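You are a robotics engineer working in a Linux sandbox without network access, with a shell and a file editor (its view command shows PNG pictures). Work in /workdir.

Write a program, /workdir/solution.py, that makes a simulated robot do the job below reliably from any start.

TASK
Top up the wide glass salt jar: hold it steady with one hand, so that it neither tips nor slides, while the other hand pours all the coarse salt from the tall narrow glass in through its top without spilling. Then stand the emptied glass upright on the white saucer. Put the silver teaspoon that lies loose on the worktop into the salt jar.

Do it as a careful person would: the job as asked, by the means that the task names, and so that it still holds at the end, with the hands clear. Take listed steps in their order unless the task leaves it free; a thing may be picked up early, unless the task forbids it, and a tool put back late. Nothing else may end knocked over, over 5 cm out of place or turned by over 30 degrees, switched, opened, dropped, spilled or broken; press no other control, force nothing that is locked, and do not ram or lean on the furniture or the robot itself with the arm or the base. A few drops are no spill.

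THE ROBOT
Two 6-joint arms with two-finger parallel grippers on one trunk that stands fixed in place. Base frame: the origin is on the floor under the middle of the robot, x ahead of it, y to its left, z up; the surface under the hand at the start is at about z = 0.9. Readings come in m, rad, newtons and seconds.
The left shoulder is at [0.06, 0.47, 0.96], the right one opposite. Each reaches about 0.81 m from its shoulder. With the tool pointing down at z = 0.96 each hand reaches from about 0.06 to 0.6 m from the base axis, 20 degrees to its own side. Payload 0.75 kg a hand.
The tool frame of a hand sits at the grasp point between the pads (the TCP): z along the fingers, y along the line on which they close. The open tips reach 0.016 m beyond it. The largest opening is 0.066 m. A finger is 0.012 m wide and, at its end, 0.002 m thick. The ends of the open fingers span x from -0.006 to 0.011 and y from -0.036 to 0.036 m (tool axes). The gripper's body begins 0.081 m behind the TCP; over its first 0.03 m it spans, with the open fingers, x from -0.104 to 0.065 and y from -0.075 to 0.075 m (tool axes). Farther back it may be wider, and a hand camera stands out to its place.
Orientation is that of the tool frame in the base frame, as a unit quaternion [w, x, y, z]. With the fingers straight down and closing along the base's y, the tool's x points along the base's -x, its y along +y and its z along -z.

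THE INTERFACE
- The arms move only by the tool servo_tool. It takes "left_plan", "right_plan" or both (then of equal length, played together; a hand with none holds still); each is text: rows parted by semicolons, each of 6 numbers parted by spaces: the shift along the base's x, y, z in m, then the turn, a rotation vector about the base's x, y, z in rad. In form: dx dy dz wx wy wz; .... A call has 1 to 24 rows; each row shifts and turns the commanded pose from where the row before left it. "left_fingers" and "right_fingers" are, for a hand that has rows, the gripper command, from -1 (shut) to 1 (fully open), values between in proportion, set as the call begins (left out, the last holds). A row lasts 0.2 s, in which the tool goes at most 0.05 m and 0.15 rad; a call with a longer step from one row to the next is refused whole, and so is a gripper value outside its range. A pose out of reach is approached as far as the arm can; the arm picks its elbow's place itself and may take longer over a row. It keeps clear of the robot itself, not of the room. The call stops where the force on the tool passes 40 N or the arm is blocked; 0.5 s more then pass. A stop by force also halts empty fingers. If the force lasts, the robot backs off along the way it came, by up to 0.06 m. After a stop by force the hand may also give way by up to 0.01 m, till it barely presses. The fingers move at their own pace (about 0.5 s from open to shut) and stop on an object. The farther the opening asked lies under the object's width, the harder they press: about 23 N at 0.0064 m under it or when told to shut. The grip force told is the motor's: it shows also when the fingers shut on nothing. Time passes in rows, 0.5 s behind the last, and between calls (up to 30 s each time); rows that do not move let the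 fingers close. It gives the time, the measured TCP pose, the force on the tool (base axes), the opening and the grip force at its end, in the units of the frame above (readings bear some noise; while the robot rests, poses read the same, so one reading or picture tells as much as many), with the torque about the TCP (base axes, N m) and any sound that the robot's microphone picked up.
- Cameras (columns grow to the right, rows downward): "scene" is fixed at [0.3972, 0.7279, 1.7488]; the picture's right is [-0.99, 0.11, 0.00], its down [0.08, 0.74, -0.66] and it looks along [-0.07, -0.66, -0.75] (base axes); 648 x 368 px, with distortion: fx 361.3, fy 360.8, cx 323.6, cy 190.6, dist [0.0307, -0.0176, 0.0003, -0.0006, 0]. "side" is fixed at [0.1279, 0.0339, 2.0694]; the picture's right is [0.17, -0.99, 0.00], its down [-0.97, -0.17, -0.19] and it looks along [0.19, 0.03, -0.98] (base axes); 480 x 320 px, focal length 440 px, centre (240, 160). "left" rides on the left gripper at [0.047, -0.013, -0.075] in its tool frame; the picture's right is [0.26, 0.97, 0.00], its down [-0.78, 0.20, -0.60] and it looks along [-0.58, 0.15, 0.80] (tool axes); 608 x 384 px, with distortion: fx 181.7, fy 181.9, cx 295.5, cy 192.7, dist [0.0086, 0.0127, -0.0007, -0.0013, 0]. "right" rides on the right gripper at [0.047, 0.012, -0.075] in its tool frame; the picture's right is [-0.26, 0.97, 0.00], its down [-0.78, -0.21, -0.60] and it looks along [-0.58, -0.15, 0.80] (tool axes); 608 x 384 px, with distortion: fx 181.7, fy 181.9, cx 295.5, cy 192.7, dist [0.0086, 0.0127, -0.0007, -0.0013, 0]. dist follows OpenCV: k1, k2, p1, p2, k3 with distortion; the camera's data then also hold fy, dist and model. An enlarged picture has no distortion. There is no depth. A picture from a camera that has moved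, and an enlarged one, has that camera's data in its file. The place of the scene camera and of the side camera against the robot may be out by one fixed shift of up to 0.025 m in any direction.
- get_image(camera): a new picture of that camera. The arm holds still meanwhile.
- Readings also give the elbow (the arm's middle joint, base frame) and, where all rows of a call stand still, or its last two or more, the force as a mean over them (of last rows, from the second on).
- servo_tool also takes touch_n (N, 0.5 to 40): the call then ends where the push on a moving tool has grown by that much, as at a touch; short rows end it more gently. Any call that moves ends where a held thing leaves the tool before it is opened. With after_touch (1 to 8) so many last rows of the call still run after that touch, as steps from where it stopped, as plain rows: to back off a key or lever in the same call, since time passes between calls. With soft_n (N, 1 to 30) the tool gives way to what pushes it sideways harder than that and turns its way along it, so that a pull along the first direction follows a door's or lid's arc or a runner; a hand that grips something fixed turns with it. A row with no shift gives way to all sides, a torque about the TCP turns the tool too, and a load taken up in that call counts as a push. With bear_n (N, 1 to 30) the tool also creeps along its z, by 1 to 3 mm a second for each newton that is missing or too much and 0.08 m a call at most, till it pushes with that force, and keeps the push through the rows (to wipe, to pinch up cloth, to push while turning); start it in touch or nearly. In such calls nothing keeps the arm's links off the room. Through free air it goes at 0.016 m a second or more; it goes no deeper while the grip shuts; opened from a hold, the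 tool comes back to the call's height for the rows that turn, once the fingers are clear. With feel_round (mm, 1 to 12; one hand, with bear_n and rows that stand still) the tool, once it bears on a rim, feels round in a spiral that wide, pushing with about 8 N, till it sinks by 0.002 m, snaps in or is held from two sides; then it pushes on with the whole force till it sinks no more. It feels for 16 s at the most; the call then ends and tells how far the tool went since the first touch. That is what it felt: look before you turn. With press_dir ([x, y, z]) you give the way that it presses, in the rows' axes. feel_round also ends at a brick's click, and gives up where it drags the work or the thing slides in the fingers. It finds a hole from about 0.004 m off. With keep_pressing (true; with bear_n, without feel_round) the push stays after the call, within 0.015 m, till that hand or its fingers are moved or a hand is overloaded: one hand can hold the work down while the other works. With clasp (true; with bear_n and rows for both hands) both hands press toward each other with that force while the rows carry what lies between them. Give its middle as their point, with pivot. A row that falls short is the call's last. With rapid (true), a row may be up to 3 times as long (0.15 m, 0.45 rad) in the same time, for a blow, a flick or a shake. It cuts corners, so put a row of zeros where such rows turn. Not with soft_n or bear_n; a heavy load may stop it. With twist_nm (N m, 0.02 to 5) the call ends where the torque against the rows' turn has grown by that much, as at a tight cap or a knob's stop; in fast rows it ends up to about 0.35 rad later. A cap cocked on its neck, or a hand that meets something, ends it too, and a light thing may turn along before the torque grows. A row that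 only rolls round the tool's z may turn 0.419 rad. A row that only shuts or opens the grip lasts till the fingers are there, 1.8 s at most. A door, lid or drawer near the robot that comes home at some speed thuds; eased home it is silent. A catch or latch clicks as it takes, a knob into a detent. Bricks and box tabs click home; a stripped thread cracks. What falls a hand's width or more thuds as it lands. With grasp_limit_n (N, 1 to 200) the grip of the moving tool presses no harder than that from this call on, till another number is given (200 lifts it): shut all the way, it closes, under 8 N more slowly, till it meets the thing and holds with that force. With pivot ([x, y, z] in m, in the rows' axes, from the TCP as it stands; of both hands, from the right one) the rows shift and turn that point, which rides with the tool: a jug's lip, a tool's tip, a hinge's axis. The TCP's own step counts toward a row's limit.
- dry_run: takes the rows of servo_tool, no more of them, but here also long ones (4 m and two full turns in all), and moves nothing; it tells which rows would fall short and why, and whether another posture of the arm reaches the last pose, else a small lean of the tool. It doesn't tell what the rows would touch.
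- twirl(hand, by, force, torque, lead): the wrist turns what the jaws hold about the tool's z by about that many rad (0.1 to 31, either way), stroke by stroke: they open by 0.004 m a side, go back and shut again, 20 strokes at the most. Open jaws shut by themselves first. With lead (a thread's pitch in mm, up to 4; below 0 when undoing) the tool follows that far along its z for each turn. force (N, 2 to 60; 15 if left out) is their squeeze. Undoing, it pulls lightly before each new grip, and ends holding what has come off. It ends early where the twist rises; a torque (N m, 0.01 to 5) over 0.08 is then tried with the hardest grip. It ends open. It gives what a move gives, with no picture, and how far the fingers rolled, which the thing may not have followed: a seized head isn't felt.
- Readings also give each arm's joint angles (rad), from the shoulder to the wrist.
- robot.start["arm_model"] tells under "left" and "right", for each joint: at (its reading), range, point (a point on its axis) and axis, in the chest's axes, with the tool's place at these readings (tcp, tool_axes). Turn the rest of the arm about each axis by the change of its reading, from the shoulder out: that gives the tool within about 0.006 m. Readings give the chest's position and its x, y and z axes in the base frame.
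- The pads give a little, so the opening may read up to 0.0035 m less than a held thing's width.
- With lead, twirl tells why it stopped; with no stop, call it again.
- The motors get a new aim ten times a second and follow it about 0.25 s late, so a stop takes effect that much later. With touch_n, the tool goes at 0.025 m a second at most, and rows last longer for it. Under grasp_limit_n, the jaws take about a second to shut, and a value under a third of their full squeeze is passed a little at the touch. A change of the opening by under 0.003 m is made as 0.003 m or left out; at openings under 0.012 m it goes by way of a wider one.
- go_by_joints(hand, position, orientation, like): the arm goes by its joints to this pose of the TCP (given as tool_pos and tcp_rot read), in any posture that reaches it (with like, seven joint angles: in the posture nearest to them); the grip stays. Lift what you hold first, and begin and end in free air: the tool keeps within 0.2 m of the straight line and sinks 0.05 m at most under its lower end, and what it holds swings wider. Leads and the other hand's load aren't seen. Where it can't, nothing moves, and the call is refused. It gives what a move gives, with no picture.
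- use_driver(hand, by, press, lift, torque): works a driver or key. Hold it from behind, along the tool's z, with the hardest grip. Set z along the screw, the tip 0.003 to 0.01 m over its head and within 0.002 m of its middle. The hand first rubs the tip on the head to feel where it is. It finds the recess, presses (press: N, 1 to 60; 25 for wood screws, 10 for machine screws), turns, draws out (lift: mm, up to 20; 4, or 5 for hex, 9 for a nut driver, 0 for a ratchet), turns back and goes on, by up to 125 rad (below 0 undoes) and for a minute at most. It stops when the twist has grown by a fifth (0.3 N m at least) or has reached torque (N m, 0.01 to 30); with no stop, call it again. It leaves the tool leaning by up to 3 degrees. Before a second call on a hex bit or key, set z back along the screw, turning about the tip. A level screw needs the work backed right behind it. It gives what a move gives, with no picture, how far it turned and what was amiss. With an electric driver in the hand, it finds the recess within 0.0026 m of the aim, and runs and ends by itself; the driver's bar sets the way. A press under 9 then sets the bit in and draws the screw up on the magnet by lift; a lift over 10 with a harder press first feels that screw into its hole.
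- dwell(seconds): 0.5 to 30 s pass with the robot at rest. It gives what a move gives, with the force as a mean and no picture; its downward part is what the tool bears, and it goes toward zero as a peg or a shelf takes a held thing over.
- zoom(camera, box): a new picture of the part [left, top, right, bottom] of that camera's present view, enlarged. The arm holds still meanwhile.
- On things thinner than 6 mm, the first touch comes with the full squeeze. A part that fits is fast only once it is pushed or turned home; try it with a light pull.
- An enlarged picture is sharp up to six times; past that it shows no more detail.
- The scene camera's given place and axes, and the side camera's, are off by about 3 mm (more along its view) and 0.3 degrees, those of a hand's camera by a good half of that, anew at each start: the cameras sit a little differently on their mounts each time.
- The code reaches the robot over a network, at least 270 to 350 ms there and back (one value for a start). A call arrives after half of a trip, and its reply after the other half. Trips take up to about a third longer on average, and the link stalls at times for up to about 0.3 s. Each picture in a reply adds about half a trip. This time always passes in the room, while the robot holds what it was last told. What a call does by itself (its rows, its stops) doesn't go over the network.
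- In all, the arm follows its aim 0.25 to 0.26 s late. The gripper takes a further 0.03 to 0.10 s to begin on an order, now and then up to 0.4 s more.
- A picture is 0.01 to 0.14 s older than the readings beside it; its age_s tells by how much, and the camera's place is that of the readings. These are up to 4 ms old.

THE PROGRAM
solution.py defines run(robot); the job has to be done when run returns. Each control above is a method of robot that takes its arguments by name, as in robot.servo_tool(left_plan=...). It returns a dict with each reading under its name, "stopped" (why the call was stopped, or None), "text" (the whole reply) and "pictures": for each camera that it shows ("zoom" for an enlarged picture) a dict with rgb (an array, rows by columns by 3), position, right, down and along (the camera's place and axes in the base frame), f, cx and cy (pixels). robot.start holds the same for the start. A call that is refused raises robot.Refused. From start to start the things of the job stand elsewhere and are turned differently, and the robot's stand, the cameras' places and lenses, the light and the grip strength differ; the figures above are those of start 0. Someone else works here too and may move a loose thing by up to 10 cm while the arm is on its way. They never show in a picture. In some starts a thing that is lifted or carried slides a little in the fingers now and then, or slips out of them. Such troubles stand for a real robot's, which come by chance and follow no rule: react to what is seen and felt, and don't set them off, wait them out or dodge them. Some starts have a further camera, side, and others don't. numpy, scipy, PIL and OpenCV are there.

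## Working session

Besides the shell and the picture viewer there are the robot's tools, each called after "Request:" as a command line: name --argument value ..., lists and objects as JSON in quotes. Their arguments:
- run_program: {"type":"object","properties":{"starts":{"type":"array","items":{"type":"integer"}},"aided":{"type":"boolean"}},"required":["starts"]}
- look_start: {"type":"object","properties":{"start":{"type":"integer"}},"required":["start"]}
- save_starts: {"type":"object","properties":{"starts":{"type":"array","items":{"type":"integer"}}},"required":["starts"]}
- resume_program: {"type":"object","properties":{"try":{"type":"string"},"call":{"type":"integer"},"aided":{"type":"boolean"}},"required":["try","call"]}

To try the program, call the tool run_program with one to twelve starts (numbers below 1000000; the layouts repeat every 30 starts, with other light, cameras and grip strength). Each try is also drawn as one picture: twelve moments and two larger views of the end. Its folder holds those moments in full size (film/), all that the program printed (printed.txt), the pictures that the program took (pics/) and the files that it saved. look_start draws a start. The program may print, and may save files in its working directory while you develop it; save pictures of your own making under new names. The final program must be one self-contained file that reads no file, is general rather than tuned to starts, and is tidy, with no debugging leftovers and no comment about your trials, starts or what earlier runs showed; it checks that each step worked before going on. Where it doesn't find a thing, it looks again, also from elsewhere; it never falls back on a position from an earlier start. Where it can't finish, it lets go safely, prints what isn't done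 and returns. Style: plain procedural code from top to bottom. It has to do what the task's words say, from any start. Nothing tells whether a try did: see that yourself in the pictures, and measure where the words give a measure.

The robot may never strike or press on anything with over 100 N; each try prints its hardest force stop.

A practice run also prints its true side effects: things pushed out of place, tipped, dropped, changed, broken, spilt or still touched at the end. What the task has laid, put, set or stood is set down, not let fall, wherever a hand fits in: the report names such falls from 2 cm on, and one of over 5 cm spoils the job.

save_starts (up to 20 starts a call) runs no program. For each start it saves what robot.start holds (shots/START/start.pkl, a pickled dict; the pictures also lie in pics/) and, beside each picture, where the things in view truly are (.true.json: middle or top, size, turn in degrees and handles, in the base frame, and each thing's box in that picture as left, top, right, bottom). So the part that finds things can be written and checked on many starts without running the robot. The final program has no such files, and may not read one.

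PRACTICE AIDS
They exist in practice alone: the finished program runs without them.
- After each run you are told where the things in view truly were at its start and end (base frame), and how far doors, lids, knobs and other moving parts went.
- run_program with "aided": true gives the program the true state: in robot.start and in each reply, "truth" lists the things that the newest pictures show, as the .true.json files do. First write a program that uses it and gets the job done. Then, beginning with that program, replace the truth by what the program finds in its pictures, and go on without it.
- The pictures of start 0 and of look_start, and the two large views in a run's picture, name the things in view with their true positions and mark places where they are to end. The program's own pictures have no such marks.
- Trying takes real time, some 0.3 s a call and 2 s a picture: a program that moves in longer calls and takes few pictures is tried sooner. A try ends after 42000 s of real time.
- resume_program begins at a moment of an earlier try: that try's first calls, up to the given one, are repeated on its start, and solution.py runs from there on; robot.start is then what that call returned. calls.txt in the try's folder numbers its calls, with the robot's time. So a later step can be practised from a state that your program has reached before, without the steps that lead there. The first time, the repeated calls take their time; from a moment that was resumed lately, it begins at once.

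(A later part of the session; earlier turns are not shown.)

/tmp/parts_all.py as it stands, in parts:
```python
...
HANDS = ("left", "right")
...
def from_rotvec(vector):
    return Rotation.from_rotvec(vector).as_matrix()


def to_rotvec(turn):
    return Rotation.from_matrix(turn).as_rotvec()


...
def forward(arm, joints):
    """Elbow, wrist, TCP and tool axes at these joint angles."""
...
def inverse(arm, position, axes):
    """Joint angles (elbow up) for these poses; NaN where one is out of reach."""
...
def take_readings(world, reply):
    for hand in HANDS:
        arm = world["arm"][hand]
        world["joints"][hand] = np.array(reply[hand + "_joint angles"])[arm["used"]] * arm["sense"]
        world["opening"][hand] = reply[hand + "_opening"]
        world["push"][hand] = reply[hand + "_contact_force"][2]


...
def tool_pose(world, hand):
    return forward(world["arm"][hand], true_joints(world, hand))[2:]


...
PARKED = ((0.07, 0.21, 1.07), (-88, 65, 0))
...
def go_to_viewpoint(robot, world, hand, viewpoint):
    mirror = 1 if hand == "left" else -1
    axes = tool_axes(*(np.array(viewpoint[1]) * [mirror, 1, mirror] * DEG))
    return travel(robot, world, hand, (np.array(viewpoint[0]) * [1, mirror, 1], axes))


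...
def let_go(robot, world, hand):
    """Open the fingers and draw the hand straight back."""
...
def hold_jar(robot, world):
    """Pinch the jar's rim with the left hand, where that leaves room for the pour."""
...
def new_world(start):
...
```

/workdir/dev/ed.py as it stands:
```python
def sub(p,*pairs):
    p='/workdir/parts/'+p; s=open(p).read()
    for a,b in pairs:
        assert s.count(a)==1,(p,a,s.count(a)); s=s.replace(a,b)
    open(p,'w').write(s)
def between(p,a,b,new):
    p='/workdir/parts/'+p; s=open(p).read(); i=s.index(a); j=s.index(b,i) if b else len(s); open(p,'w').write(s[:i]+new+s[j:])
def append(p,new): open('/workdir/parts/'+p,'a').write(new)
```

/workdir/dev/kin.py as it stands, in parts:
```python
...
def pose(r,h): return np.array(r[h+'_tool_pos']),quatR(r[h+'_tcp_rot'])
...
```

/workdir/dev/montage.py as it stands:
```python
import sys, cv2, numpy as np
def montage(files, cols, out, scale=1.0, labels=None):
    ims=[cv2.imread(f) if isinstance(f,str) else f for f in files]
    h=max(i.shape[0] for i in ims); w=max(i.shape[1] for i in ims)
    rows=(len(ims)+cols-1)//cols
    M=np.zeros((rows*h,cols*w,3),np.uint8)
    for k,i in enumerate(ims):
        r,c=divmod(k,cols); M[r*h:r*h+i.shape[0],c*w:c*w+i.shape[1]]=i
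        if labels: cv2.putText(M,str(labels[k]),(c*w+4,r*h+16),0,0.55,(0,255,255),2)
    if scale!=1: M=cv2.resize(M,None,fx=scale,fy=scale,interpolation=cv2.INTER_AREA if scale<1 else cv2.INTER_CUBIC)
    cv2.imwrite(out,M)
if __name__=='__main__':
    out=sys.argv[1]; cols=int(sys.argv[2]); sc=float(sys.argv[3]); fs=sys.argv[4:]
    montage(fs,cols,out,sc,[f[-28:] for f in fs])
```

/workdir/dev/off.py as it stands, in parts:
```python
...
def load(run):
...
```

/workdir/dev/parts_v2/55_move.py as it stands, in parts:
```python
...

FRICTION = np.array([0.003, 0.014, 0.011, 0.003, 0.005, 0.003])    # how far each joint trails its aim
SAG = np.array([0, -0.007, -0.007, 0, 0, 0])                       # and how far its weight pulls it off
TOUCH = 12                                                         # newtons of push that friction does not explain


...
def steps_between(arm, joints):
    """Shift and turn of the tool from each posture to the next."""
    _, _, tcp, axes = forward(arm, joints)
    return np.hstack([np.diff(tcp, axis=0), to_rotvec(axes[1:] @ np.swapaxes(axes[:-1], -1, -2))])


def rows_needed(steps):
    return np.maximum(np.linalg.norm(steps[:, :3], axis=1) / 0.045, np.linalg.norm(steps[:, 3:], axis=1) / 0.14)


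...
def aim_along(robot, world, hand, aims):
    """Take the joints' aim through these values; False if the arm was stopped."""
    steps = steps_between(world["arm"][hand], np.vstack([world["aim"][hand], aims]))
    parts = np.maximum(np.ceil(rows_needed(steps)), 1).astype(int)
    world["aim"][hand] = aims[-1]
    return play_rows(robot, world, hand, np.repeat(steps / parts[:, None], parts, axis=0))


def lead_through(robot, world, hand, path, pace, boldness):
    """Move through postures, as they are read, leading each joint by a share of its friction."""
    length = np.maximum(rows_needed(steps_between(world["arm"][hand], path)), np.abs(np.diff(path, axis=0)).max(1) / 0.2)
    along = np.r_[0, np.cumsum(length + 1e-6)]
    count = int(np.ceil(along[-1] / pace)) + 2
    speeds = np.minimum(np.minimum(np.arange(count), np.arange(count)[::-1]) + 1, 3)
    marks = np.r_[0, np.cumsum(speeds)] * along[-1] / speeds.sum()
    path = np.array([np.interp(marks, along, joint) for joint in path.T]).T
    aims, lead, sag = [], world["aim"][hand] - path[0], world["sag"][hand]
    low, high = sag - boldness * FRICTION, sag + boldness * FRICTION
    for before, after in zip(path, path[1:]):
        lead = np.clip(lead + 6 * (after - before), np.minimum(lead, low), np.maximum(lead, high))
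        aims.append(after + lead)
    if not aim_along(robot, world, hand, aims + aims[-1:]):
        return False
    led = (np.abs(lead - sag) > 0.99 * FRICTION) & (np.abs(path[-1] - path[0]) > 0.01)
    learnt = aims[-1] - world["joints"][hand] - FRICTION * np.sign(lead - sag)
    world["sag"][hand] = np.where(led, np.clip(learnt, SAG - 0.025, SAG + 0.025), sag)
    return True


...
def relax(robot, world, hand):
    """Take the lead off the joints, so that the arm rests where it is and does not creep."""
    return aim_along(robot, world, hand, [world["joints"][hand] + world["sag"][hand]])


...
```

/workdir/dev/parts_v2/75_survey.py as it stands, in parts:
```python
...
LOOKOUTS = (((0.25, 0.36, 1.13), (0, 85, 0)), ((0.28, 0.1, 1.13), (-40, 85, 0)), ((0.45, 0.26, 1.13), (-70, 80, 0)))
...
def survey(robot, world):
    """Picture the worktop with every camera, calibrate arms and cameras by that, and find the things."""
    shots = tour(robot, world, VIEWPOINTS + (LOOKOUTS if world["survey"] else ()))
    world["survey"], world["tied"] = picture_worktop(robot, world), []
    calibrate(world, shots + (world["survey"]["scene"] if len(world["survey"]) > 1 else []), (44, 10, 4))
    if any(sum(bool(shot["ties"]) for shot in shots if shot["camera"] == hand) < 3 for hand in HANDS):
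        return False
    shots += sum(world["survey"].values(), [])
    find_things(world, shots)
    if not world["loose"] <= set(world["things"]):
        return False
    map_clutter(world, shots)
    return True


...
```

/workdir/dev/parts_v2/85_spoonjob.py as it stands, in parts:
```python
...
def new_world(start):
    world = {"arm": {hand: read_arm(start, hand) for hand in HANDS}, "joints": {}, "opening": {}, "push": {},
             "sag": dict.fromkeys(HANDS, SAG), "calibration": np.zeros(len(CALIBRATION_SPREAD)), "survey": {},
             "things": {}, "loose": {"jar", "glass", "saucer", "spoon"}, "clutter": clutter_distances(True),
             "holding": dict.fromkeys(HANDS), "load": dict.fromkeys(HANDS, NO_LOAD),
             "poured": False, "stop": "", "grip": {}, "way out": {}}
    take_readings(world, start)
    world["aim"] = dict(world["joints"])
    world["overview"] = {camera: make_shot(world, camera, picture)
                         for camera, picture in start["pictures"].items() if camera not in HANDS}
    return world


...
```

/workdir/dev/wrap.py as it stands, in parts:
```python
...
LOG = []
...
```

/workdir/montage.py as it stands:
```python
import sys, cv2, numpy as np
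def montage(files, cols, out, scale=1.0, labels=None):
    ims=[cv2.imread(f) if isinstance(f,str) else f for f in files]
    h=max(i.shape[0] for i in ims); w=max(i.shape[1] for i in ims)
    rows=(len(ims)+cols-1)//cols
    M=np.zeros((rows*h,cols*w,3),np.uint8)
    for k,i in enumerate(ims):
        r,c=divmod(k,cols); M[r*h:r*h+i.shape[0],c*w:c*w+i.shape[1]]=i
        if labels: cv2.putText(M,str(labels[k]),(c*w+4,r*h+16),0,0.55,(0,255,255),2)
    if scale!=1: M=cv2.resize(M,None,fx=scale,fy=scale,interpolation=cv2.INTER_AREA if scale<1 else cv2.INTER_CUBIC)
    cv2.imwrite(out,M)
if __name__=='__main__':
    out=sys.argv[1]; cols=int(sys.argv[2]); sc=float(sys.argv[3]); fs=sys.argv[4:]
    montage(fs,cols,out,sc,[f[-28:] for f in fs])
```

```bash
cd /workdir/dev; cat > ao.py <<'E'
from off import *
np.set_printoptions(precision=3,suppress=True,linewidth=220)
L,world,shots=load(sys.argv[1]); h=sys.argv[2]; arm=world['arm'][h]
take_readings(world,L[0][2]); p,R=forward(arm,world['joints'][h])[2:]
for i,(n,k,r,s) in enumerate(L):
    if n!='servo_tool' or h+'_plan' not in k: continue
    take_readings(world,r); j=world['joints'][h]
    rows=np.array([[float(v) for v in row.split()] for row in k[h+'_plan'].split(';')])
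    mf=9
    for row in rows:
        p=p+row[:3]; R=from_rotvec(row[3:])@R; mf=min(mf,np.nan_to_num(inverse(arm,p,R)[2]-arm['bend']))
    if not int(sys.argv[3])<=i<int(sys.argv[4]): continue
    pm,Rm=forward(arm,j)[2:]
    q=r[h+'_tcp_rot']; Rr=Rotation.from_quat([*q[1:],q[0]]).as_matrix()
    print(i,len(rows),'flex %.2f min %.2f'%(j[2]-arm['bend'],mf),'aim-meas',np.rint(1e3*(p-pm)).astype(int),np.rint(1e3*to_rotvec(R@Rm.T)).astype(int),'joint',np.rint(1e3*(inverse(arm,p,R)-j)).astype(int),'read-model',np.rint(1e3*(r[h+'_tool_pos']-pm)).astype(int),np.rint(1e3*to_rotvec(Rr@Rm.T)).astype(int),r['stopped'])
E
python3 ao.py 023_start19 left 60 400; python3 - <<'E'
import pickle
L=pickle.load(open('/workdir/runs/023_start19/log.pkl','rb'))
for i in (190,191): print(L[i][2]['text'][:900]); print()
E
```

```text
84 1 flex 1.95 min 1.95 aim-meas [0 0 0] [1 2 3] joint [-3  1 -1  2  2 -7] read-model [0 0 0] [-1  0  1] None
86 14 flex 1.24 min 1.24 aim-meas [ 3 -3  5] [-16 -28   6] joint [ -5   0  -5  30 -18 -19] read-model [0 0 0] [ 0  2 -1] None
87 14 flex 0.44 min 0.46 aim-meas [ 3  2 10] [-20 -33   1] joint [  3 -21  27  26 -40 -19] read-model [1 1 0] [0 0 1] None
95 5 flex 0.46 min 0.47 aim-meas [ 0  4 27] [-44 -50   4] joint [  1 -55  50  39 -53 -40] read-model [0 0 0] [2 1 2] None
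99 6 flex 0.39 min 0.43 aim-meas [ 2  1 10] [-29 -33   4] joint [  1 -23  35  37 -48 -41] read-model [0 0 0] [1 2 0] None
100 4 flex 0.41 min 0.43 aim-meas [ 0  2 16] [-29 -30   3] joint [  1 -41  47  28 -42 -33] read-model [0 0 0] [0 2 0] None
101 1 flex 0.38 min 0.43 aim-meas [ 0  0 13] [-28 -33   3] joint [ -2 -34  43  34 -45 -37] read-model [0 0 0] [1 1 0] None
102 1 flex 0.38 min 0.43 aim-meas [ 0  1 12] [-26 -33   3] joint [ -2 -34  46  36 -46 -37] read-model [ 0 -1 -1] [2 1 0] None
151 1 flex 0.37 min 0.43 aim-meas [ 0  1 13] [-26 -34   3] joint [ -2 -39  53  38 -48 -39] read-model [0 0 0] [2 1 1] None
153 7 flex 0.50 min 0.44 aim-meas [-4  3 33] [-36 -47  -4] joint [ -5 -60  33  27 -26 -19] read-model [ 0  0 -1] [0 3 0] None
154 15 flex 1.40 min 0.55 aim-meas [-3  5 13] [-27 -11  11] joint [ -9 -30   4  17   4 -26] read-model [0 0 0] [-4  3  1] None
155 14 flex 1.99 min 1.47 aim-meas [-1  2  0] [0 4 1] joint [ 0 -8  3 -4  5  0] read-model [0 0 0] [-2  0  3] None
188 1 flex 1.99 min 1.99 aim-meas [0 0 2] [-4  3  0] joint [ 1 -2 -3 -4  1  2] read-model [0 0 0] [-2  0 -1] None
190 15 flex 1.20 min 1.20 aim-meas [3 0 8] [-16 -26   5] joint [  0  -5  -5  24 -14 -12] read-model [0 0 1] [ 0 -1  0] None
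191 14 flex 0.47 min 0.50 aim-meas [1 1 8] [-21 -27  -1] joint [  1 -23  33  22 -41 -22] read-model [ 0  0 -1] [1 1 1] None
199 5 flex 0.45 min 0.48 aim-meas [ 0 -2  9] [-22 -30  -7] joint [ -2 -23  33  25 -44 -22] read-model [0 0 0] [1 0 2] None
200 4 flex 0.46 min 0.49 aim-meas [-3  0 20] [-32 -35  -8] joint [ -2 -42  37  20 -40 -19] read-model [0 0 0] [-2  0  1] None
204 6 flex 0.39 min 0.41 aim-meas [ 3  0 10] [-29 -27   1] joint [  3 -18  22  19 -39 -24] read-model [0 0 0] [ 1  2 -1] None
205 4 flex 0.39 min 0.42 aim-meas [2 2 7] [-16 -25   6] joint [  1 -23  37  33 -36 -33] read-model [ 0 -1  0] [ 0  1 -2] None
206 4 flex 0.41 min 0.43 aim-meas [-2 -1 23] [-38 -38  -3] joint [ -4 -44  34  26 -38 -29] read-model [0 0 0] [-1  2 -1] None
207 4 flex 0.37 min 0.42 aim-meas [-2  0 22] [-39 -40  -5] joint [ -2 -47  45  27 -49 -30] read-model [ 0  0 -1] [0 2 2] None
208 1 flex 0.36 min 0.39 aim-meas [ 0  0 16] [-28 -34   0] joint [ -2 -34  36  29 -41 -28] read-model [0 0 0] [0 1 2] None
209 1 flex 0.35 min 0.39 aim-meas [-1  0 14] [-27 -28  -4] joint [ -1 -34  39  20 -41 -22] read-model [0 0 0] [0 1 1] None
213 1 flex 0.36 min 0.39 aim-meas [-1  0 15] [-30 -28  -3] joint [ -1 -34  37  20 -41 -24] read-model [0 0 0] [-1  0  3] None
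215 6 flex 0.53 min 0.41 aim-meas [-5  2 33] [-46 -42  -1] joint [ -5 -61  33  22 -29 -26] read-model [ 0  0 -1] [-1  3  4] None
222 1 flex 0.53 min 0.56 aim-meas [-5  2 33] [-47 -42  -1] joint [ -5 -59  30  22 -29 -26] read-model [0 0 0] [-2  1  2] None
224 4 flex 0.46 min 0.50 aim-meas [-3  0 19] [-37 -35  -6] joint [ -3 -44  43  22 -46 -27] read-model [ 0  0 -1] [1 2 1] None
232 7 flex 0.46 min 0.50 aim-meas [ 2  0 11] [-29 -31   0] joint [  1 -24  32  28 -46 -30] read-model [-1  0  0] [0 1 0] None
233 4 flex 0.46 min 0.49 aim-meas [ 0  2 24] [-40 -43   6] joint [ -1 -44  32  36 -38 -37] read-model [0 0 0] [0 0 1] None
237 6 flex 0.39 min 0.42 aim-meas [ 3  0 10] [-27 -29   3] joint [  2 -19  23  26 -39 -29] read-model [ 0  0 -1] [0 2 0] None
238 4 flex 0.38 min 0.42 aim-meas [1 2 8] [-19 -22  -3] joint [  3 -30  47  19 -43 -20] read-model [ 0  0 -1] [-2  1  0] None
239 4 flex 0.41 min 0.44 aim-meas [ 1  3 21] [-30 -39   3] joint [  1 -45  42  33 -40 -30] read-model [0 0 0] [ 0  1 -1] None
240 4 flex 0.38 min 0.42 aim-meas [-3  0 24] [-37 -38  -1] joint [ -4 -49  42  30 -40 -33] read-model [0 0 0] [-1  2  1] None
241 1 flex 0.37 min 0.40 aim-meas [ 0  0 19] [-29 -34   2] joint [ -2 -34  27  27 -32 -27] read-model [0 0 1] [-2  0  2] None
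242 1 flex 0.36 min 0.40 aim-meas [ 2  2 13] [-23 -30   0] joint [  3 -34  41  25 -41 -23] read-model [0 0 0] [0 2 0] None
246 1 flex 0.34 min 0.40 aim-meas [ 1  1 10] [-23 -29  -4] joint [  3 -34  53  25 -53 -25] read-model [ 0  0 -1] [1 1 2] None
248 6 flex 0.51 min 0.42 aim-meas [-4  3 33] [-42 -47  -1] joint [ -5 -63  40  30 -34 -28] read-model [ 0  0 -1] [0 2 0] None
280 21 flex 1.23 min 0.57 aim-meas [-4  5 13] [-10 -21  17] joint [ -5 -29   0  15  12 -19] read-model [0 0 0] [-2  0  1] None
281 20 flex 1.64 min 1.26 aim-meas [-3  2  0] [-5  5  1] joint [  6 -11   8  -7   4   3] read-model [0 0 0] [1 2 3] None
284 13 flex 0.83 min 0.82 aim-meas [-2 -1  3] [ -6   5 -10] joint [ -1   2 -12  -8   6   7] read-model [0 0 1] [ 0 -3  0] None
287 12 flex 0.82 min 0.81 aim-meas [-5  3 18] [ -9 -39  -2] joint [ -2 -32 -12   9   6   2] read-model [0 0 1] [-1 -1  2] None
290 17 flex 1.96 min 0.85 aim-meas [-1  0  1] [-9  3 -1] joint [-2 -6  2 -3 -4 -1] read-model [ 0 -1  0] [-1  0  2] None
347 1 flex 1.97 min 1.97 aim-meas [-1 -1  1] [1 5 0] joint [ 0  4 -5 -5  3  0] read-model [0 0 0] [ 0  1 -1] None
349 14 flex 1.24 min 1.24 aim-meas [ 1 -2  6] [-18 -27   8] joint [ -9  -4  -1  31 -17 -26] read-model [ 0 -1  0] [-1 -1 -1] None
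350 14 flex 0.42 min 0.45 aim-meas [2 1 9] [-20 -30   1] joint [  2 -23  31  25 -40 -21] read-model [ 0  0 -1] [ 0  0 -1] None
358 5 flex 0.47 min 0.46 aim-meas [-1  3 33] [-46 -52   5] joint [ -2 -56  31  37 -37 -35] read-model [ 0 -1 -1] [ 2  0 -1] None
359 4 flex 0.47 min 0.51 aim-meas [-4  2 38] [-51 -50  -1] joint [ -4 -65  32  26 -33 -28] read-model [0 0 0] [ 0  1 -1] None
360 4 flex 0.47 min 0.51 aim-meas [-4  2 40] [-55 -59  -8] joint [ -3 -68  35  27 -44 -22] read-model [0 0 1] [0 0 0] None
364 6 flex 0.40 min 0.42 aim-meas [2 0 9] [-20 -28  -1] joint [  2 -18  24  24 -37 -21] read-model [0 0 0] [1 3 0] None
365 4 flex 0.40 min 0.43 aim-meas [2 1 8] [-21 -27   2] joint [  2 -23  34  27 -40 -28] read-model [0 0 0] [-1  0 -1] None
366 1 flex 0.39 min 0.42 aim-meas [ 0  0 18] [-36 -35   2] joint [ -1 -34  30  27 -40 -32] read-model [0 0 1] [-3  2  1] None
367 1 flex 0.38 min 0.42 aim-meas [ 0  1 14] [-25 -26   0] joint [  1 -34  37  20 -35 -23] read-model [0 0 0] [ 0  1 -1] None
time: 256.8
left_tool_pos: [0.3417, 0.0237, 1.1291]
left_tcp_rot: [0.327, 0.893, 0.233, 0.203]
left_contact_force: [-6.9, 12.8, -6.4]
left_ft_torque: [0.32, 0.31, 0.2]
left_opening: 0.0339
left_finger_force: 0.1
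left_joint angles: [1.096, 0.112, 0.0, 1.4, -0.305, 0.892, -1.435]
left_elbow: [0.1019, 0.388, 1.252]
right_tool_pos: [0.522, -0.2437, 0.9519]
right_tcp_rot: [0.473, -0.425, 0.723, 0.269]
right_contact_force: [-6.0, -2.6, 2.7]
right_ft_torque: [0.13, 0.01, 0.07]
right_opening: 0.0543
right_finger_force: 32.7
right_joint angles: [0.182, 0.311, 0.0, 1.963, 1.672, 0.777, -2.176]
right_elbow: [0.2059, -0.4429, 1.2271]
left joints allow a turn about the tool's z of: [1.571, -4.363]
chest position: [-0.0, 0.0001, 0.96]
chest axes: [[1.0, 0.0, 0.0], [0.0, 1.0, 0.0], [0.0, 0.0, 1.0]]

time: 260.5
left_tool_pos: [0.5513, -0.0329, 1.0436]
left_tcp_rot: [0.099, 0.863, -0.231, 0.437]
left_contact_force: [-16.6, 21.8, -5.3]
left_ft_torque: [-0.03, 0.11, 0.0]
left_opening: 0.0339
left_finger_force: 0.1
left_joint angles: [0.887, 0.789, 0.0, 0.667, -0.433, 0.843, -2.634]
left_elbow: [0.2211, 0.272, 1.129]
right_tool_pos: [0.5223, -0.2432, 0.952]
right_tcp_rot: [0.473, -0.425, 0.723, 0.269]
right_contact_force: [-4.6, -2.2, 3.8]
right_ft_torque: [0.1, 0.03, 0.1]
right_opening: 0.0543
right_finger_force: 32.7
right_joint angles: [0.182, 0.312, 0.0, 1.962, 1.672, 0.775, -2.175]
right_elbow: [0.2059, -0.4429, 1.2271]
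left joints allow a turn about the tool's z of: [0.349, -5.585]
chest position: [-0.0, 0.0001, 0.96]
chest axes: [[1.0, 0.0, 0.0001], [0.0, 1.0, 0.0], [-0.0001, 0.0, 1.0]]
```

```bash
cd /workdir/dev; python3 ao.py 023_start0 left 0 260
```

```text
1 19 flex 1.12 min 1.11 aim-meas [ 0 -1  2] [ 8 -9  3] joint [-7  4 -9 14  7 -5] read-model [0 0 0] [-3 -1  1] None
2 18 flex 0.98 min 0.98 aim-meas [0 0 4] [ -4 -18  -3] joint [-2 -3  3 17 -2 -4] read-model [0 0 0] [-1  0  2] None
5 17 flex 1.49 min 1.01 aim-meas [ 0  5 19] [-43 -21   4] joint [ -1 -33   8  39   1 -37] read-model [0 0 0] [1 1 0] None
8 15 flex 1.30 min 1.29 aim-meas [ 2 -1  7] [-14  -7  12] joint [ -3   1 -15  21  -1 -25] read-model [0 0 0] [-1  0  0] None
9 15 flex 1.25 min 1.23 aim-meas [2 1 6] [-9  0 -3] joint [  6   0 -15  -1  12  -4] read-model [ 0  0 -1] [1 3 3] None
12 14 flex 0.96 min 0.95 aim-meas [-1  0  5] [-11   3  -9] joint [  3   1 -13 -12  10   6] read-model [ 0  0 -1] [1 1 0] None
13 13 flex 0.80 min 0.80 aim-meas [ 0 -1  4] [-20   1  -4] joint [  4  -8   6 -14 -11   9] read-model [0 0 0] [-1  0  0] None
16 15 flex 0.95 min 0.81 aim-meas [-7  4 15] [-12 -26 -17] joint [  5 -29  -7  -7  19  13] read-model [0 0 0] [1 0 2] None
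17 14 flex 1.07 min 0.95 aim-meas [0 0 1] [ 4 -4 -9] joint [-1  1 -5  4  5  6] read-model [0 0 0] [-2  1  2] None
20 21 flex 1.94 min 1.07 aim-meas [0 1 2] [-13   3   3] joint [ -1 -10   3  -1  -6  -4] read-model [0 0 0] [-1  0  1] None
84 1 flex 1.95 min 1.95 aim-meas [ 0 -1  1] [-1  2  2] joint [ 2  4 -4 -2 -1  0] read-model [0 0 0] [ 0 -1 -1] None
86 19 flex 1.64 min 1.64 aim-meas [ 3 -2  4] [-23   3  -3] joint [ 12   2  -6 -32  -6  28] read-model [ 0  0 -1] [ 1 -1  1] None
87 18 flex 1.48 min 1.47 aim-meas [ 4 -1  6] [-29 -12   9] joint [  6  -2  -2 -39 -16  31] read-model [0 0 0] [0 3 0] None
95 5 flex 1.50 min 1.50 aim-meas [ 0 -1 -2] [-19  -8   3] joint [ -1  -1  19 -50 -23  49] read-model [0 0 0] [2 1 0] None
99 6 flex 1.50 min 1.51 aim-meas [ 1 -1  2] [-25 -10  -2] joint [  3  -1  10 -62 -12  62] read-model [0 0 0] [ 0  3 -1] None
100 1 flex 1.50 min 1.51 aim-meas [1 1 9] [-25 -21   2] joint [  4 -17   8 -36 -11  39] read-model [0 0 0] [1 0 1] None
101 1 flex 1.50 min 1.51 aim-meas [2 1 8] [-26 -18   4] joint [  6 -15  10 -43 -12  44] read-model [ 0  0 -1] [ 0  1 -1] None
161 1 flex 1.50 min 1.51 aim-meas [2 1 8] [-28 -16   2] joint [  8 -14  10 -50  -9  51] read-model [0 1 0] [0 0 2] None
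163 7 flex 1.49 min 1.49 aim-meas [ 0  1 24] [-50 -39  -1] joint [  7 -36  -2 -42  -7  41] read-model [1 0 0] [2 2 2] None
165 20 flex 1.21 min 1.19 aim-meas [2 0 4] [ -8  -8 -12] joint [  5   6 -17  -9  11  14] read-model [0 0 0] [-1  0  1] None
166 19 flex 0.94 min 0.92 aim-meas [1 0 2] [  7 -15  -5] joint [ -3   1 -12  13   3   4] read-model [ 0  0 -1] [0 2 2] None
225 1 flex 0.92 min 0.92 aim-meas [-1 -1  3] [  3 -16  -3] joint [-7 -9  0 11 -4 -1] read-model [ 0 -1  0] [-1  2 -1] None
227 13 flex 0.66 min 0.69 aim-meas [1 1 4] [  6 -26  -2] joint [ -1 -21  23  11 -26   3] read-model [0 0 0] [-1  1  1] None
237 4 flex 0.71 min 0.70 aim-meas [ 0  0 22] [ -3 -59   2] joint [ -3 -56  22   6 -25  -3] read-model [0 0 0] [0 0 0] None
244 1 flex 0.71 min 0.73 aim-meas [ 0  0 22] [ -2 -57   2] joint [ -3 -53  19   6 -23  -3] read-model [0 0 0] [-2  1  0] None
246 9 flex 1.12 min 0.74 aim-meas [2 1 6] [ 11 -33   0] joint [ -4 -20  10  15 -22  -5] read-model [0 0 0] [ 0  0 -1] None
254 6 flex 1.19 min 1.15 aim-meas [ 1  0 -1] [  8 -19  -5] joint [ -4  -8  15  10 -25  -1] read-model [-1  0  0] [0 2 2] None
255 4 flex 1.18 min 1.18 aim-meas [ 5 -1  3] [  4 -30   2] joint [ -4  -7  -1   7 -22  -7] read-model [0 0 0] [ 0 -1  1] None
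259 5 flex 1.21 min 1.20 aim-meas [ -2   0 -10] [ 9 14 -7] joint [ -4  12  14   7 -11   2] read-model [-1  0 -1] [0 2 0] None
```

```bash
cd /workdir/dev; cat mk2.py; cat t_sink.py | head -40; python3 - <<'E'
from ed import *
sub('55_move.py',('''    learnt = aims[-1] - world["joints"][hand] - FRICTION * np.sign(lead - sag)
    world["sag"][hand] = np.where(led, np.clip(learnt, SAG - 0.025, SAG + 0.025), sag)
''','''    missed = aims[-1] - world["joints"][hand] - FRICTION * np.sign(lead - sag) - sag
    credible = 0.006 + 0.1 * np.abs(path[-1] - path[0]).max()
    world["sag"][hand] = np.clip(sag + led * np.clip(missed, -credible, credible), -0.06, 0.06)
'''))
sub('75_survey.py',('VIEWPOINTS + (LOOKOUTS if world["survey"] else ())','VIEWPOINTS + LOOKOUTS'))
E
```

```text
# mk2.py RUN logidx body.py : logged test program that continues from a log entry; body defines test(robot, world)
from off import *
import base64,zlib,json
run,idx,body=sys.argv[1],int(sys.argv[2]),sys.argv[3]
L,world,shots=load(run); s=int(run.split('start')[1])%30
CL=np.load('/workdir/dev/clutter_1.npy')
for f in glob.glob(f'/workdir/shots/{s}/pics/*.true.json'):
    for t in json.load(open(f))['things']:
        if t['name']=='washer programme dial': sh=np.rint((np.array(t['centre'][:2])-[0.192,0.641])*100).astype(int)
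occ=ndimage.shift(CL,np.r_[sh,0],order=0,mode='nearest')
w={k:world[k] for k in ('arm','loose','poured','stop','way out','survey','push')}
w.update(L[idx][3])
for e in L[:idx+1]:
    if 'time' in e[2]: take_readings(world,e[2])
w['joints']=world['joints']; w['opening']=world['opening']
w['overview']={c:{**o,'light':0*np.abs(o['light']),'green':None} for c,o in world['overview'].items()}
st={k:v for k,v in L[0][2].items() if k not in('pictures','truth')}; st['pictures']={}
print('call number',sum(e[0] not in('mark','start') for e in L[:idx+1]), L[idx][0])
txt=src+open('wrap.py').read()+'''
import base64,zlib
W,OCC,ST=pickle.loads(zlib.decompress(base64.b64decode(%r)))
W["clutter"]=clutter_distances(OCC)
def _run(robot):
    LOG[0]=('start',{},ST,{}); WORLD.append(W); test(robot,W)
'''%base64.b64encode(zlib.compress(pickle.dumps((w,occ,st)))).decode()+open(body).read()
open('/workdir/solution.py','w').write(txt); print(len(txt))
class P:
    def __init__(s,r): s.r=r; s.Refused=r.Refused; s.last=None; s.sp=None
    def __getattr__(s,n):
        def call(**k):
            r=getattr(s.r,n)(**k); s.last=r
            if r.get('stopped'): print('  STOP',r['stopped'],k.get('left_fingers'),r['left_contact_force'])
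            return r
        return call
_sh=shift_aim
def shift_aim(robot,world,hand,h):
    b=world['joints'][hand]; ok=_sh(robot,world,hand,h); now=world['joints'][hand]
    lead=world['aim'][hand]-world['sag'][hand]-now
    moved,push=-np.diff(forward(world['arm'][hand],np.array([b,now,now+lead-np.clip(lead,-FRICTION,FRICTION)]))[2][:,2])
    print('    z%.1f m%.1f p%.1f f%.0f'%((tool_pose(world,hand)[0][2]-TOP)*1e3,moved*1e3,push*1e3,robot.last['left_contact_force'][2]),np.rint(1e3*(lead+world['sag'][hand]))[[1,2,4]],np.rint(1e3*(now-b))[[1,2,4]])
    return ok
def run(robot):
    robot=P(robot); world=W
    for along,pitch,off in [(a,p,o) for p in (86,75) for a in (-0.022,-0.04) for o in (-0.002,0.002)][:6]:
        grip=spoon_grip(along,(90-pitch)*DEG,np.pi)
        def grasp(h):
            p,R=tool_for(grip,*world['things']['spoon']); return p+h*UP+off*R[:,1],R
        set_fingers(robot,world,'left',0.03)
        a=go_straight(robot,world,'left',grasp(0.02),within=0.0025); b=close_look(world,snap(robot,world,'left'),'spoon'); c=go_straight(robot,world,'left',grasp(0.007),0.15,0.003)
        print(along,pitch,off,a,b,c,'goal z %.1f'%((grasp(0)[0][2]-TOP)*1e3),'sag',np.rint(1e3*world['sag']['left']),'theta %.2f'%(world['joints']['left'][2]-0.196))
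        print(sink_to_touch(robot,world,'left',0.018)); down=tool_pose(world,'left')
        g=set_fingers(robot,world,'left',0)
        go_straight(robot,world,'left',raised(down,0.015))
        go_straight(robot,world,'left',raised(down,0.004),0.15); set_fingers(robot,world,'left',0.03); go_straight(robot,world,'left',raised(down,0.02))
```

```bash
cd /workdir/dev; cat > t_hold.py <<'E'
_gs=go_straight; _rl=relax
def go_straight(robot,world,hand,pose,*a,**k):
    n=len(LOG); ok=_gs(robot,world,hand,pose,*a,**k); p,R=tool_pose(world,hand)
    print('   gs',ok,'calls',sum(e[0]=='servo_tool' for e in LOG[n:]),np.round(1e3*(p-pose[0]),1),np.rint(1e3*to_rotvec(R@pose[1].T)),'sag',np.rint(1e3*world['sag'][hand]))
    return ok
def relax(robot,world,hand):
    b=tool_pose(world,hand)[0]; ok=_rl(robot,world,hand); print('   relax',np.round(1e3*(tool_pose(world,hand)[0]-b),1)); return ok
def test(robot,world):
    for rep in range(4):
        print('hold',hold_jar(robot,world),world['opening']['left'],np.round(tool_pose(world,'left')[0],4),np.round(world['things']['jar'][0],4))
        let_go(robot,world,'left')
        if rep%2: go_to_viewpoint(robot,world,'left',PARKED)
E
python3 mk2.py 023_start19 186 t_hold.py
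```

```text
call number 111 mark
98226
```

Request:
resume_program --try "023_start19" --call 111 --aided true

```text
start 19: the program ran to its end; ended at 366 s after 68 calls; force stops 0; side effects: cana is still touched; picture: runs/025_start19/film.png
truly, at the start (base frame, m): salt jar middle [0.534, -0.089, 0.959], turned 86.0 degrees; beer glass middle [0.547, -0.208, 0.963], turned 1.0 degrees; saucer middle [0.355, -0.179, 0.907], turned -2.0 degrees; long teaspoon middle [0.323, 0.219, 0.904], turned 106.0 degrees; dishwasher start button middle [0.288, -0.409, 0.783], slid to -0.0 (shut 0.0, open 0.002); washer extra rinse button middle [0.25, 0.462, 0.776], slid to -0.0 (shut 0.0, open 0.002); washer temperature button middle [0.25, 0.496, 0.776], slid to -0.0 (shut 0.0, open 0.002); washer spin speed button middle [0.25, 0.428, 0.776], slid to -0.0 (shut 0.0, open 0.002); washer programme dial middle [0.242, 0.59, 0.793], turned to 0.0 degrees (shut 0.0, open 270.0); washer start button middle [0.25, 0.333, 0.776], slid to -0.0 (shut 0.0, open 0.002); dishwasher delay button middle [0.288, -0.274, 0.783], slid to -0.0 (shut 0.0, open 0.002)
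truly, at the end (base frame, m): salt jar middle [0.537, -0.088, 0.959], turned 95.0 degrees; beer glass middle [0.525, -0.238, 0.963], turned -38.0 degrees; saucer middle [0.355, -0.179, 0.907], turned -2.0 degrees; long teaspoon middle [0.323, 0.219, 0.904], turned 106.0 degrees; tongs arm middle [0.776, -0.011, 0.996], turned to 0.2 degrees (shut 0.0, open 18.0); kitchen tongs middle [0.804, -0.018, 1.02], turned 167.0 degrees; slotted turner middle [0.685, -0.525, 0.951], turned -49.0 degrees; utensil crock middle [0.815, 0.043, 0.97], turned -90.0 degrees; nylon scraper middle [0.791, 0.06, 1.011], turned 73.0 degrees; nylon serving spoon middle [0.84, 0.007, 1.044], turned -53.0 degrees; wooden fork middle [0.802, 0.076, 1.029], turned 88.0 degrees
truly, parts that move: dishwasher start button slides from 0 (shut) to 2 (open) mm: -0 at the start, -0 to -0 on the way, -0 at the end; washer extra rinse button slides from 0 (shut) to 2 (open) mm: -0 at the start, -0 to -0 on the way, -0 at the end; washer temperature button slides from 0 (shut) to 2 (open) mm: -0 at the start, -0 to -0 on the way, -0 at the end; washer spin speed button slides from 0 (shut) to 2 (open) mm: -0 at the start, -0 to -0 on the way, -0 at the end; washer programme dial turns from 0 (shut) to 270 (open) degrees: 0 at the start, 0 to 0 on the way, 0 at the end; washer start button slides from 0 (shut) to 2 (open) mm: -0 at the start, -0 to -0 on the way, -0 at the end; dishwasher delay button slides from 0 (shut) to 2 (open) mm: -0 at the start, -0 to -0 on the way, -0 at the end; tongs arm turns from 0 (shut) to 18 (open) degrees: 0.2 at the start, 0.2 to 0.2 on the way, 0.2 at the end
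   gs True calls 4 [ 0.6  0.2 -1.2] [ 8. -0. -2.] sag [ -1. -39.  38.  29. -43. -22.]
   gs True calls 4 [ 0.6 -0.   1.4] [ 4. -8.  3.] sag [ -1. -33.  39.  29. -38. -22.]
   relax [ 0.2  0.7 -1.5]
hold True 0.0088 [ 0.5692 -0.0461  1.0145] [ 0.5385 -0.0897  0.9   ]
   gs True calls 1 [ -1.5  -0.6 -15.7] [23. 13. -8.] sag [ -1. -39.  19.  26. -26. -22.]
   gs True calls 3 [-0.2 -0.3 -2.5] [ 5.  0. -0.] sag [ -1. -33.  36.  26. -32. -22.]
   gs True calls 1 [-1.  -0.1 -1.7] [4. 4. 2.] sag [ -1. -33.  35.  26. -39. -22.]
   relax [ 0.1 -0.1  0.9]
hold True 0.0088 [ 0.5713 -0.0454  1.013 ] [ 0.539  -0.0892  0.9   ]
   gs True calls 1 [  1.6   0.5 -13.3] [17. 12.  6.] sag [ -2. -49.  29.  26. -41. -22.]
   gs True calls 2 [ 0.5 -0.2 -0.5] [-1. -1. -4.] sag [ -1. -43.  44.  37. -49. -32.]
   gs True calls 1 [ 1.7 -0.3  1.2] [-3. -5.  4.] sag [ -1. -46.  57.  37. -49. -32.]
   relax [ 0.2 -0.1  1. ]
hold True 0.0088 [ 0.5727 -0.0456  1.0129] [ 0.5391 -0.0872  0.9   ]
   gs True calls 1 [  1.1   1.9 -13.1] [23.  6. -0.] sag [ -3. -50.  38.  37. -39. -32.]
   gs True calls 2 [ 0.4 -0.1 -1.4] [-2. -5.  2.] sag [ -3. -35.  46.  33. -47. -32.]
   gs True calls 1 [-1.3 -1.2 -1.6] [-3. -2. -4.] sag [ -3. -29.  32.  28. -47. -25.]
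   relax [ 0.5 -1.2  2.1]
hold True 0.0073 [ 0.5719 -0.0442  1.0135] [ 0.5398 -0.0876  0.9   ]
   gs True calls 1 [ -0.1  -2.9 -13.8] [16.  7. -7.] sag [ -0. -46.  25.  28. -38. -25.]
```

```bash
cd /workdir/dev; cat > fr.py <<'E'
from off import *
np.set_printoptions(precision=1,suppress=True,linewidth=220)
D=[]
for ri,run in enumerate(sorted(glob.glob('/workdir/runs/02[03]_*')+glob.glob('/workdir/runs/015_*'))):
    try: L=pickle.load(open(run+'/log.pkl','rb'))
    except Exception: continue
    world=new_world(L[0][2])
    for hi,h in enumerate(HANDS):
        arm=world['arm'][h]; take_readings(world,L[0][2]); p,R=forward(arm,world['joints'][h])[2:]; j0=world['joints'][h]
        for i,(n,k,r,s) in enumerate(L):
            if n!='servo_tool' or h+'_plan' not in k: continue
            if r['stopped']: break
            take_readings(world,r); j=world['joints'][h]
            rows=np.array([[float(v) for v in row.split()] for row in k[h+'_plan'].split(';')]); A=[inverse(arm,p,R)]
            for row in rows:
                p=p+row[:3]; R=from_rotvec(row[3:])@R; A.append(inverse(arm,p,R))
            A=np.array(A)
            if len(rows)>=4:
                sg=np.zeros(6)
                for q in range(6):
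                    a=A[:,q]; 
                    for sgn in(1,-1):
                        if sgn*a[-1]>=(sgn*a[-6:]).max()-1e-4 and sgn*(j[q]-j0[q])>0.015 and sgn*(a[-1]-a[-min(6,len(a)):][0])>0.012: sg[q]=sgn
                e,w,t,Rt=forward(arm,j); sh=arm['shoulder']
                D.append(np.r_[ri,hi,np.linalg.norm((t-sh)[:2]),np.linalg.norm((w-sh)[:2]),np.linalg.norm((t-e)[:2]),j[2]-arm['bend'],Rt[2],sg,1e3*(A[-1]-j)])
            j0=j
    del L
D=np.array(D); D=D[np.isfinite(D).all(1)]; np.save('fr.npy',D)
E
python3 fr.py; python3 - <<'E'
import numpy as np
np.set_printoptions(precision=1,suppress=True,linewidth=220)
D=np.load('/workdir/dev/fr.npy'); print(len(D))
for q in range(6):
    print('joint',q)
    for lo,hi in((0,.25),(.25,.35),(.35,.45),(.45,.52),(.52,.6)):
        m=(D[:,3]>=lo)&(D[:,3]<hi); u=D[m&(D[:,9+q]>0),15+q]; d=D[m&(D[:,9+q]<0),15+q]
        if len(u)>3 and len(d)>3: print('  wrist reach',lo,hi,len(u),len(d),'fric %.1f sag %.1f'%((np.median(u)-np.median(d))/2,(np.median(u)+np.median(d))/2),'sd %.1f %.1f'%(u.std(),d.std()))
E
```

```text
1522
joint 0
  wrist reach 0 0.25 45 52 fric 2.2 sag -0.6 sd 6.4 6.4
  wrist reach 0.25 0.35 69 43 fric 5.1 sag 0.8 sd 7.0 3.9
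  wrist reach 0.35 0.45 235 203 fric 1.7 sag -0.9 sd 4.1 4.1
  wrist reach 0.45 0.52 71 87 fric 4.0 sag 0.5 sd 3.1 3.1
  wrist reach 0.52 0.6 18 13 fric 3.3 sag 1.3 sd 2.6 2.2
joint 1
  wrist reach 0 0.25 10 97 fric 9.0 sag -1.4 sd 5.3 4.8
  wrist reach 0.25 0.35 81 40 fric 14.8 sag -10.4 sd 4.2 6.6
  wrist reach 0.35 0.45 297 165 fric 16.9 sag -17.2 sd 5.4 6.3
  wrist reach 0.45 0.52 158 56 fric 22.6 sag -26.0 sd 5.9 8.7
  wrist reach 0.52 0.6 47 16 fric 24.5 sag -33.9 sd 13.4 5.8
joint 2
  wrist reach 0 0.25 93 8 fric 3.5 sag -0.9 sd 4.9 7.3
  wrist reach 0.25 0.35 55 80 fric 7.1 sag -9.8 sd 5.7 7.8
  wrist reach 0.35 0.45 266 304 fric 7.7 sag -5.2 sd 8.5 10.9
  wrist reach 0.45 0.52 96 198 fric 9.2 sag -2.5 sd 15.5 16.5
  wrist reach 0.52 0.6 36 68 fric 12.9 sag 10.5 sd 20.0 30.3
joint 3
  wrist reach 0 0.25 66 34 fric 3.1 sag -0.2 sd 6.6 5.4
  wrist reach 0.25 0.35 58 76 fric 8.8 sag -2.1 sd 9.1 16.0
  wrist reach 0.35 0.45 305 256 fric 0.1 sag 1.8 sd 17.2 17.4
  wrist reach 0.45 0.52 91 129 fric 8.1 sag -4.8 sd 16.7 14.5
  wrist reach 0.52 0.6 38 36 fric 23.5 sag -2.2 sd 26.9 22.2
joint 4
  wrist reach 0 0.25 15 89 fric 3.4 sag 0.4 sd 9.8 7.3
  wrist reach 0.25 0.35 52 79 fric 4.4 sag -1.3 sd 8.3 7.6
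  wrist reach 0.35 0.45 359 223 fric 5.9 sag -2.1 sd 11.1 9.8
  wrist reach 0.45 0.52 139 124 fric 2.5 sag -6.3 sd 12.7 11.3
  wrist reach 0.52 0.6 27 51 fric 2.7 sag -15.5 sd 25.5 17.7
joint 5
  wrist reach 0 0.25 38 66 fric 3.5 sag -0.7 sd 8.7 8.5
  wrist reach 0.25 0.35 51 83 fric -1.8 sag 1.2 sd 12.4 12.6
  wrist reach 0.35 0.45 324 282 fric 4.0 sag 0.4 sd 16.3 18.2
  wrist reach 0.45 0.52 123 144 fric -0.4 sag 6.1 sd 15.2 16.9
  wrist reach 0.52 0.6 48 42 fric 3.5 sag 6.7 sd 22.9 28.8
```

```bash
cd /workdir/dev; python3 - <<'E'
from ed import *
sub('55_move.py',('''FRICTION = np.array([0.003, 0.014, 0.011, 0.003, 0.005, 0.003])    # how far each joint trails its aim
SAG = np.array([0, -0.007, -0.007, 0, 0, 0])                       # and how far its weight pulls it off
TOUCH = 12                                                         # newtons of push that friction does not explain
''','''# How far each joint trails its aim, and how far the arm's weight pulls it off: at no reach, and more for each metre.
FRICTION = np.array([[0.003, 0.002, 0.003, 0.003, 0.005, 0.003], [0, 0.038, 0.016, 0, 0, 0]])
SAG = np.array([[0, 0.018, -0.005, 0, 0, 0], [0, -0.09, 0, 0, 0, 0]])
TOUCH = 12                                  # newtons of push that friction does not explain
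'''),
('''def lead_through(''','''def softness(world, hand, joints):
    """Friction and sag of the joints in these postures, with what has been learnt about the sag."""
    arm = world["arm"][hand]
    reach = np.linalg.norm((forward(arm, joints)[1] - arm["shoulder"])[..., :2], axis=-1, keepdims=True)
    return FRICTION[0] + reach * FRICTION[1], SAG[0] + reach * SAG[1] + world["sag"][hand]


def lead_through('''),
('''    length = np.maximum(rows_needed(steps_between(world["arm"][hand], path)), np.abs(np.diff(path, axis=0)).max(1) / 0.2)
    along = np.r_[0, np.cumsum(length + 1e-6)]
''','''    length = rows_needed(steps_between(world["arm"][hand], path))
    along = np.r_[0, np.cumsum(np.maximum(length, np.abs(np.diff(path, axis=0)).max(1) / 0.2) + 1e-6)]
'''),
('''    aims, lead, sag = [], world["aim"][hand] - path[0], world["sag"][hand]
    low, high = sag - boldness * FRICTION, sag + boldness * FRICTION
    for before, after in zip(path, path[1:]):
        lead = np.clip(lead + 6 * (after - before), np.minimum(lead, low), np.maximum(lead, high))
        aims.append(after + lead)
    if not aim_along(robot, world, hand, aims + aims[-1:]):
        return False
    led = (np.abs(lead - sag) > 0.99 * FRICTION) & (np.abs(path[-1] - path[0]) > 0.01)
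    missed = aims[-1] - world["joints"][hand] - FRICTION * np.sign(lead - sag) - sag
    credible = 0.006 + 0.1 * np.abs(path[-1] - path[0]).max()
    world["sag"][hand] = np.clip(sag + led * np.clip(missed, -credible, credible), -0.06, 0.06)
''','''    friction, sag = softness(world, hand, path)
    aims, lead = [], (world["aim"][hand] - path[0] - sag[0]) / friction[0]
    for i in range(1, len(path)):
        lead = np.clip(lead + 6 * (path[i] - path[i - 1]) / friction[i],
                       np.minimum(lead, -boldness), np.maximum(lead, boldness))
        aims.append(path[i] + sag[i] + lead * friction[i])
    if not aim_along(robot, world, hand, aims + aims[-1:]):
        return False
    moved = np.abs(path[-1] - path[0])
    missed = aims[-1] - world["joints"][hand] - sag[-1] - np.sign(lead) * friction[-1]
    missed *= (np.abs(lead) > 0.99) & (moved > 0.01)
    credible = 0.006 + 0.1 * moved.max()
    world["sag"][hand] = np.clip(world["sag"][hand] + np.clip(missed, -credible, credible), -0.06, 0.06)
'''),
('''    return aim_along(robot, world, hand, [world["joints"][hand] + world["sag"][hand]])
''','''    joints = world["joints"][hand]
    return aim_along(robot, world, hand, [joints + softness(world, hand, joints)[1]])
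'''))
sub('85_spoonjob.py',('dict.fromkeys(HANDS, SAG)','dict.fromkeys(HANDS, np.zeros(6))'))
E
sed -i 's/^def test(robot,world):/def test(robot,world):\n    world["sag"]=dict.fromkeys(HANDS,np.zeros(6))/' t_hold.py; python3 mk2.py 023_start19 186 t_hold.py
```

```text
call number 111 mark
98773
```

Request:
resume_program --try "023_start19" --call 111 --aided true

```text
start 19: the program ran to its end; ended at 337 s after 51 calls; force stops 0; side effects: cana is still touched; picture: runs/026_start19/film.png
truly, at the start (base frame, m): salt jar middle [0.534, -0.089, 0.959], turned 86.0 degrees; beer glass middle [0.547, -0.208, 0.963], turned 1.0 degrees; saucer middle [0.355, -0.179, 0.907], turned -2.0 degrees; long teaspoon middle [0.323, 0.219, 0.904], turned 106.0 degrees; dishwasher start button middle [0.288, -0.409, 0.783], slid to -0.0 (shut 0.0, open 0.002); washer extra rinse button middle [0.25, 0.462, 0.776], slid to -0.0 (shut 0.0, open 0.002); washer temperature button middle [0.25, 0.496, 0.776], slid to -0.0 (shut 0.0, open 0.002); washer spin speed button middle [0.25, 0.428, 0.776], slid to -0.0 (shut 0.0, open 0.002); washer programme dial middle [0.242, 0.59, 0.793], turned to 0.0 degrees (shut 0.0, open 270.0); washer start button middle [0.25, 0.333, 0.776], slid to -0.0 (shut 0.0, open 0.002); dishwasher delay button middle [0.288, -0.274, 0.783], slid to -0.0 (shut 0.0, open 0.002)
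truly, at the end (base frame, m): salt jar middle [0.531, -0.084, 0.959], turned 82.0 degrees; beer glass middle [0.525, -0.238, 0.963], turned -37.0 degrees; saucer middle [0.355, -0.179, 0.907], turned -2.0 degrees; long teaspoon middle [0.323, 0.219, 0.904], turned 106.0 degrees; tongs arm middle [0.776, -0.011, 0.996], turned to 0.2 degrees (shut 0.0, open 18.0); kitchen tongs middle [0.804, -0.018, 1.02], turned 167.0 degrees; slotted turner middle [0.685, -0.525, 0.951], turned -49.0 degrees; utensil crock middle [0.815, 0.043, 0.97], turned -90.0 degrees; nylon scraper middle [0.791, 0.06, 1.011], turned 73.0 degrees; nylon serving spoon middle [0.84, 0.007, 1.044], turned -53.0 degrees; wooden fork middle [0.802, 0.076, 1.029], turned 88.0 degrees
truly, parts that move: dishwasher start button slides from 0 (shut) to 2 (open) mm: -0 at the start, -0 to -0 on the way, -0 at the end; washer extra rinse button slides from 0 (shut) to 2 (open) mm: -0 at the start, -0 to -0 on the way, -0 at the end; washer temperature button slides from 0 (shut) to 2 (open) mm: -0 at the start, -0 to -0 on the way, -0 at the end; washer spin speed button slides from 0 (shut) to 2 (open) mm: -0 at the start, -0 to -0 on the way, -0 at the end; washer programme dial turns from 0 (shut) to 270 (open) degrees: 0 at the start, 0 to 0 on the way, 0 at the end; washer start button slides from 0 (shut) to 2 (open) mm: -0 at the start, -0 to -0 on the way, -0 at the end; dishwasher delay button slides from 0 (shut) to 2 (open) mm: -0 at the start, -0 to -0 on the way, -0 at the end; dishwasher quick button slides from 0 (shut) to 2 (open) mm: -0 at the start, -0 to -0 on the way, -0 at the end
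   gs True calls 3 [-0.2  0.1 -0.5] [ 6. -0.  1.] sag [ -2. -15.  59.  22. -50. -25.]
   gs True calls 2 [-0.1 -0.9 -1.4] [-1. -0. -2.] sag [ -2. -18.  58.  22. -47. -25.]
   relax [-0.8 -0.3 -3. ]
hold True 0.0108 [ 0.569  -0.0462  1.0118] [ 0.5339 -0.0876  0.9   ]
   gs True calls 1 [-3.5  2.2 -6.5] [17. 15. -2.] sag [ -0.  -7.  38.  22. -37. -25.]
   gs True calls 1 [ 0.8 -0.2 -0.3] [-1. -7. -3.] sag [ -0.  -6.  33.  22. -25. -25.]
   gs True calls 1 [ 0.3 -0.  -1.5] [-5. 10.  5.] sag [ -0. -12.  42.  22. -25. -25.]
   relax [-0.6  0.8 -4.5]
hold True 0.0108 [ 0.5663 -0.0417  1.0121] [ 0.5326 -0.0828  0.9   ]
   gs True calls 1 [-1.2  3.1 -4. ] [19. 14.  6.] sag [ -0. -11.  38.  24. -43. -25.]
   gs True calls 1 [-0.5 -0.   1.6] [-1. -4. -3.] sag [ -1.   9. -11.   2.  14.   3.]
  [74] close_look jar -> False
  [75] hold_jar -> False
hold False 0.0337 [ 0.5642 -0.04    1.04  ] [ 0.5287 -0.0838  0.9   ]
   gs True calls 1 [-0.9  1.2 -2.2] [ 4. -4. -5.] sag [ -1.  18. -11.   2.  24.   3.]
   gs True calls 3 [ 1.2  0.6 -1.2] [ 5. -4. -4.] sag [ -1.  13. -21.   2.  23.   2.]
  [93] close_look jar -> False
  [94] hold_jar -> False
hold False 0.0337 [ 0.566  -0.0397  1.0372] [ 0.5289 -0.0842  0.9   ]
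   gs True calls 1 [ 0.6  1.8 -2.5] [14.  2. -2.] sag [ -1.  11. -19.   2.  12.   2.]
```

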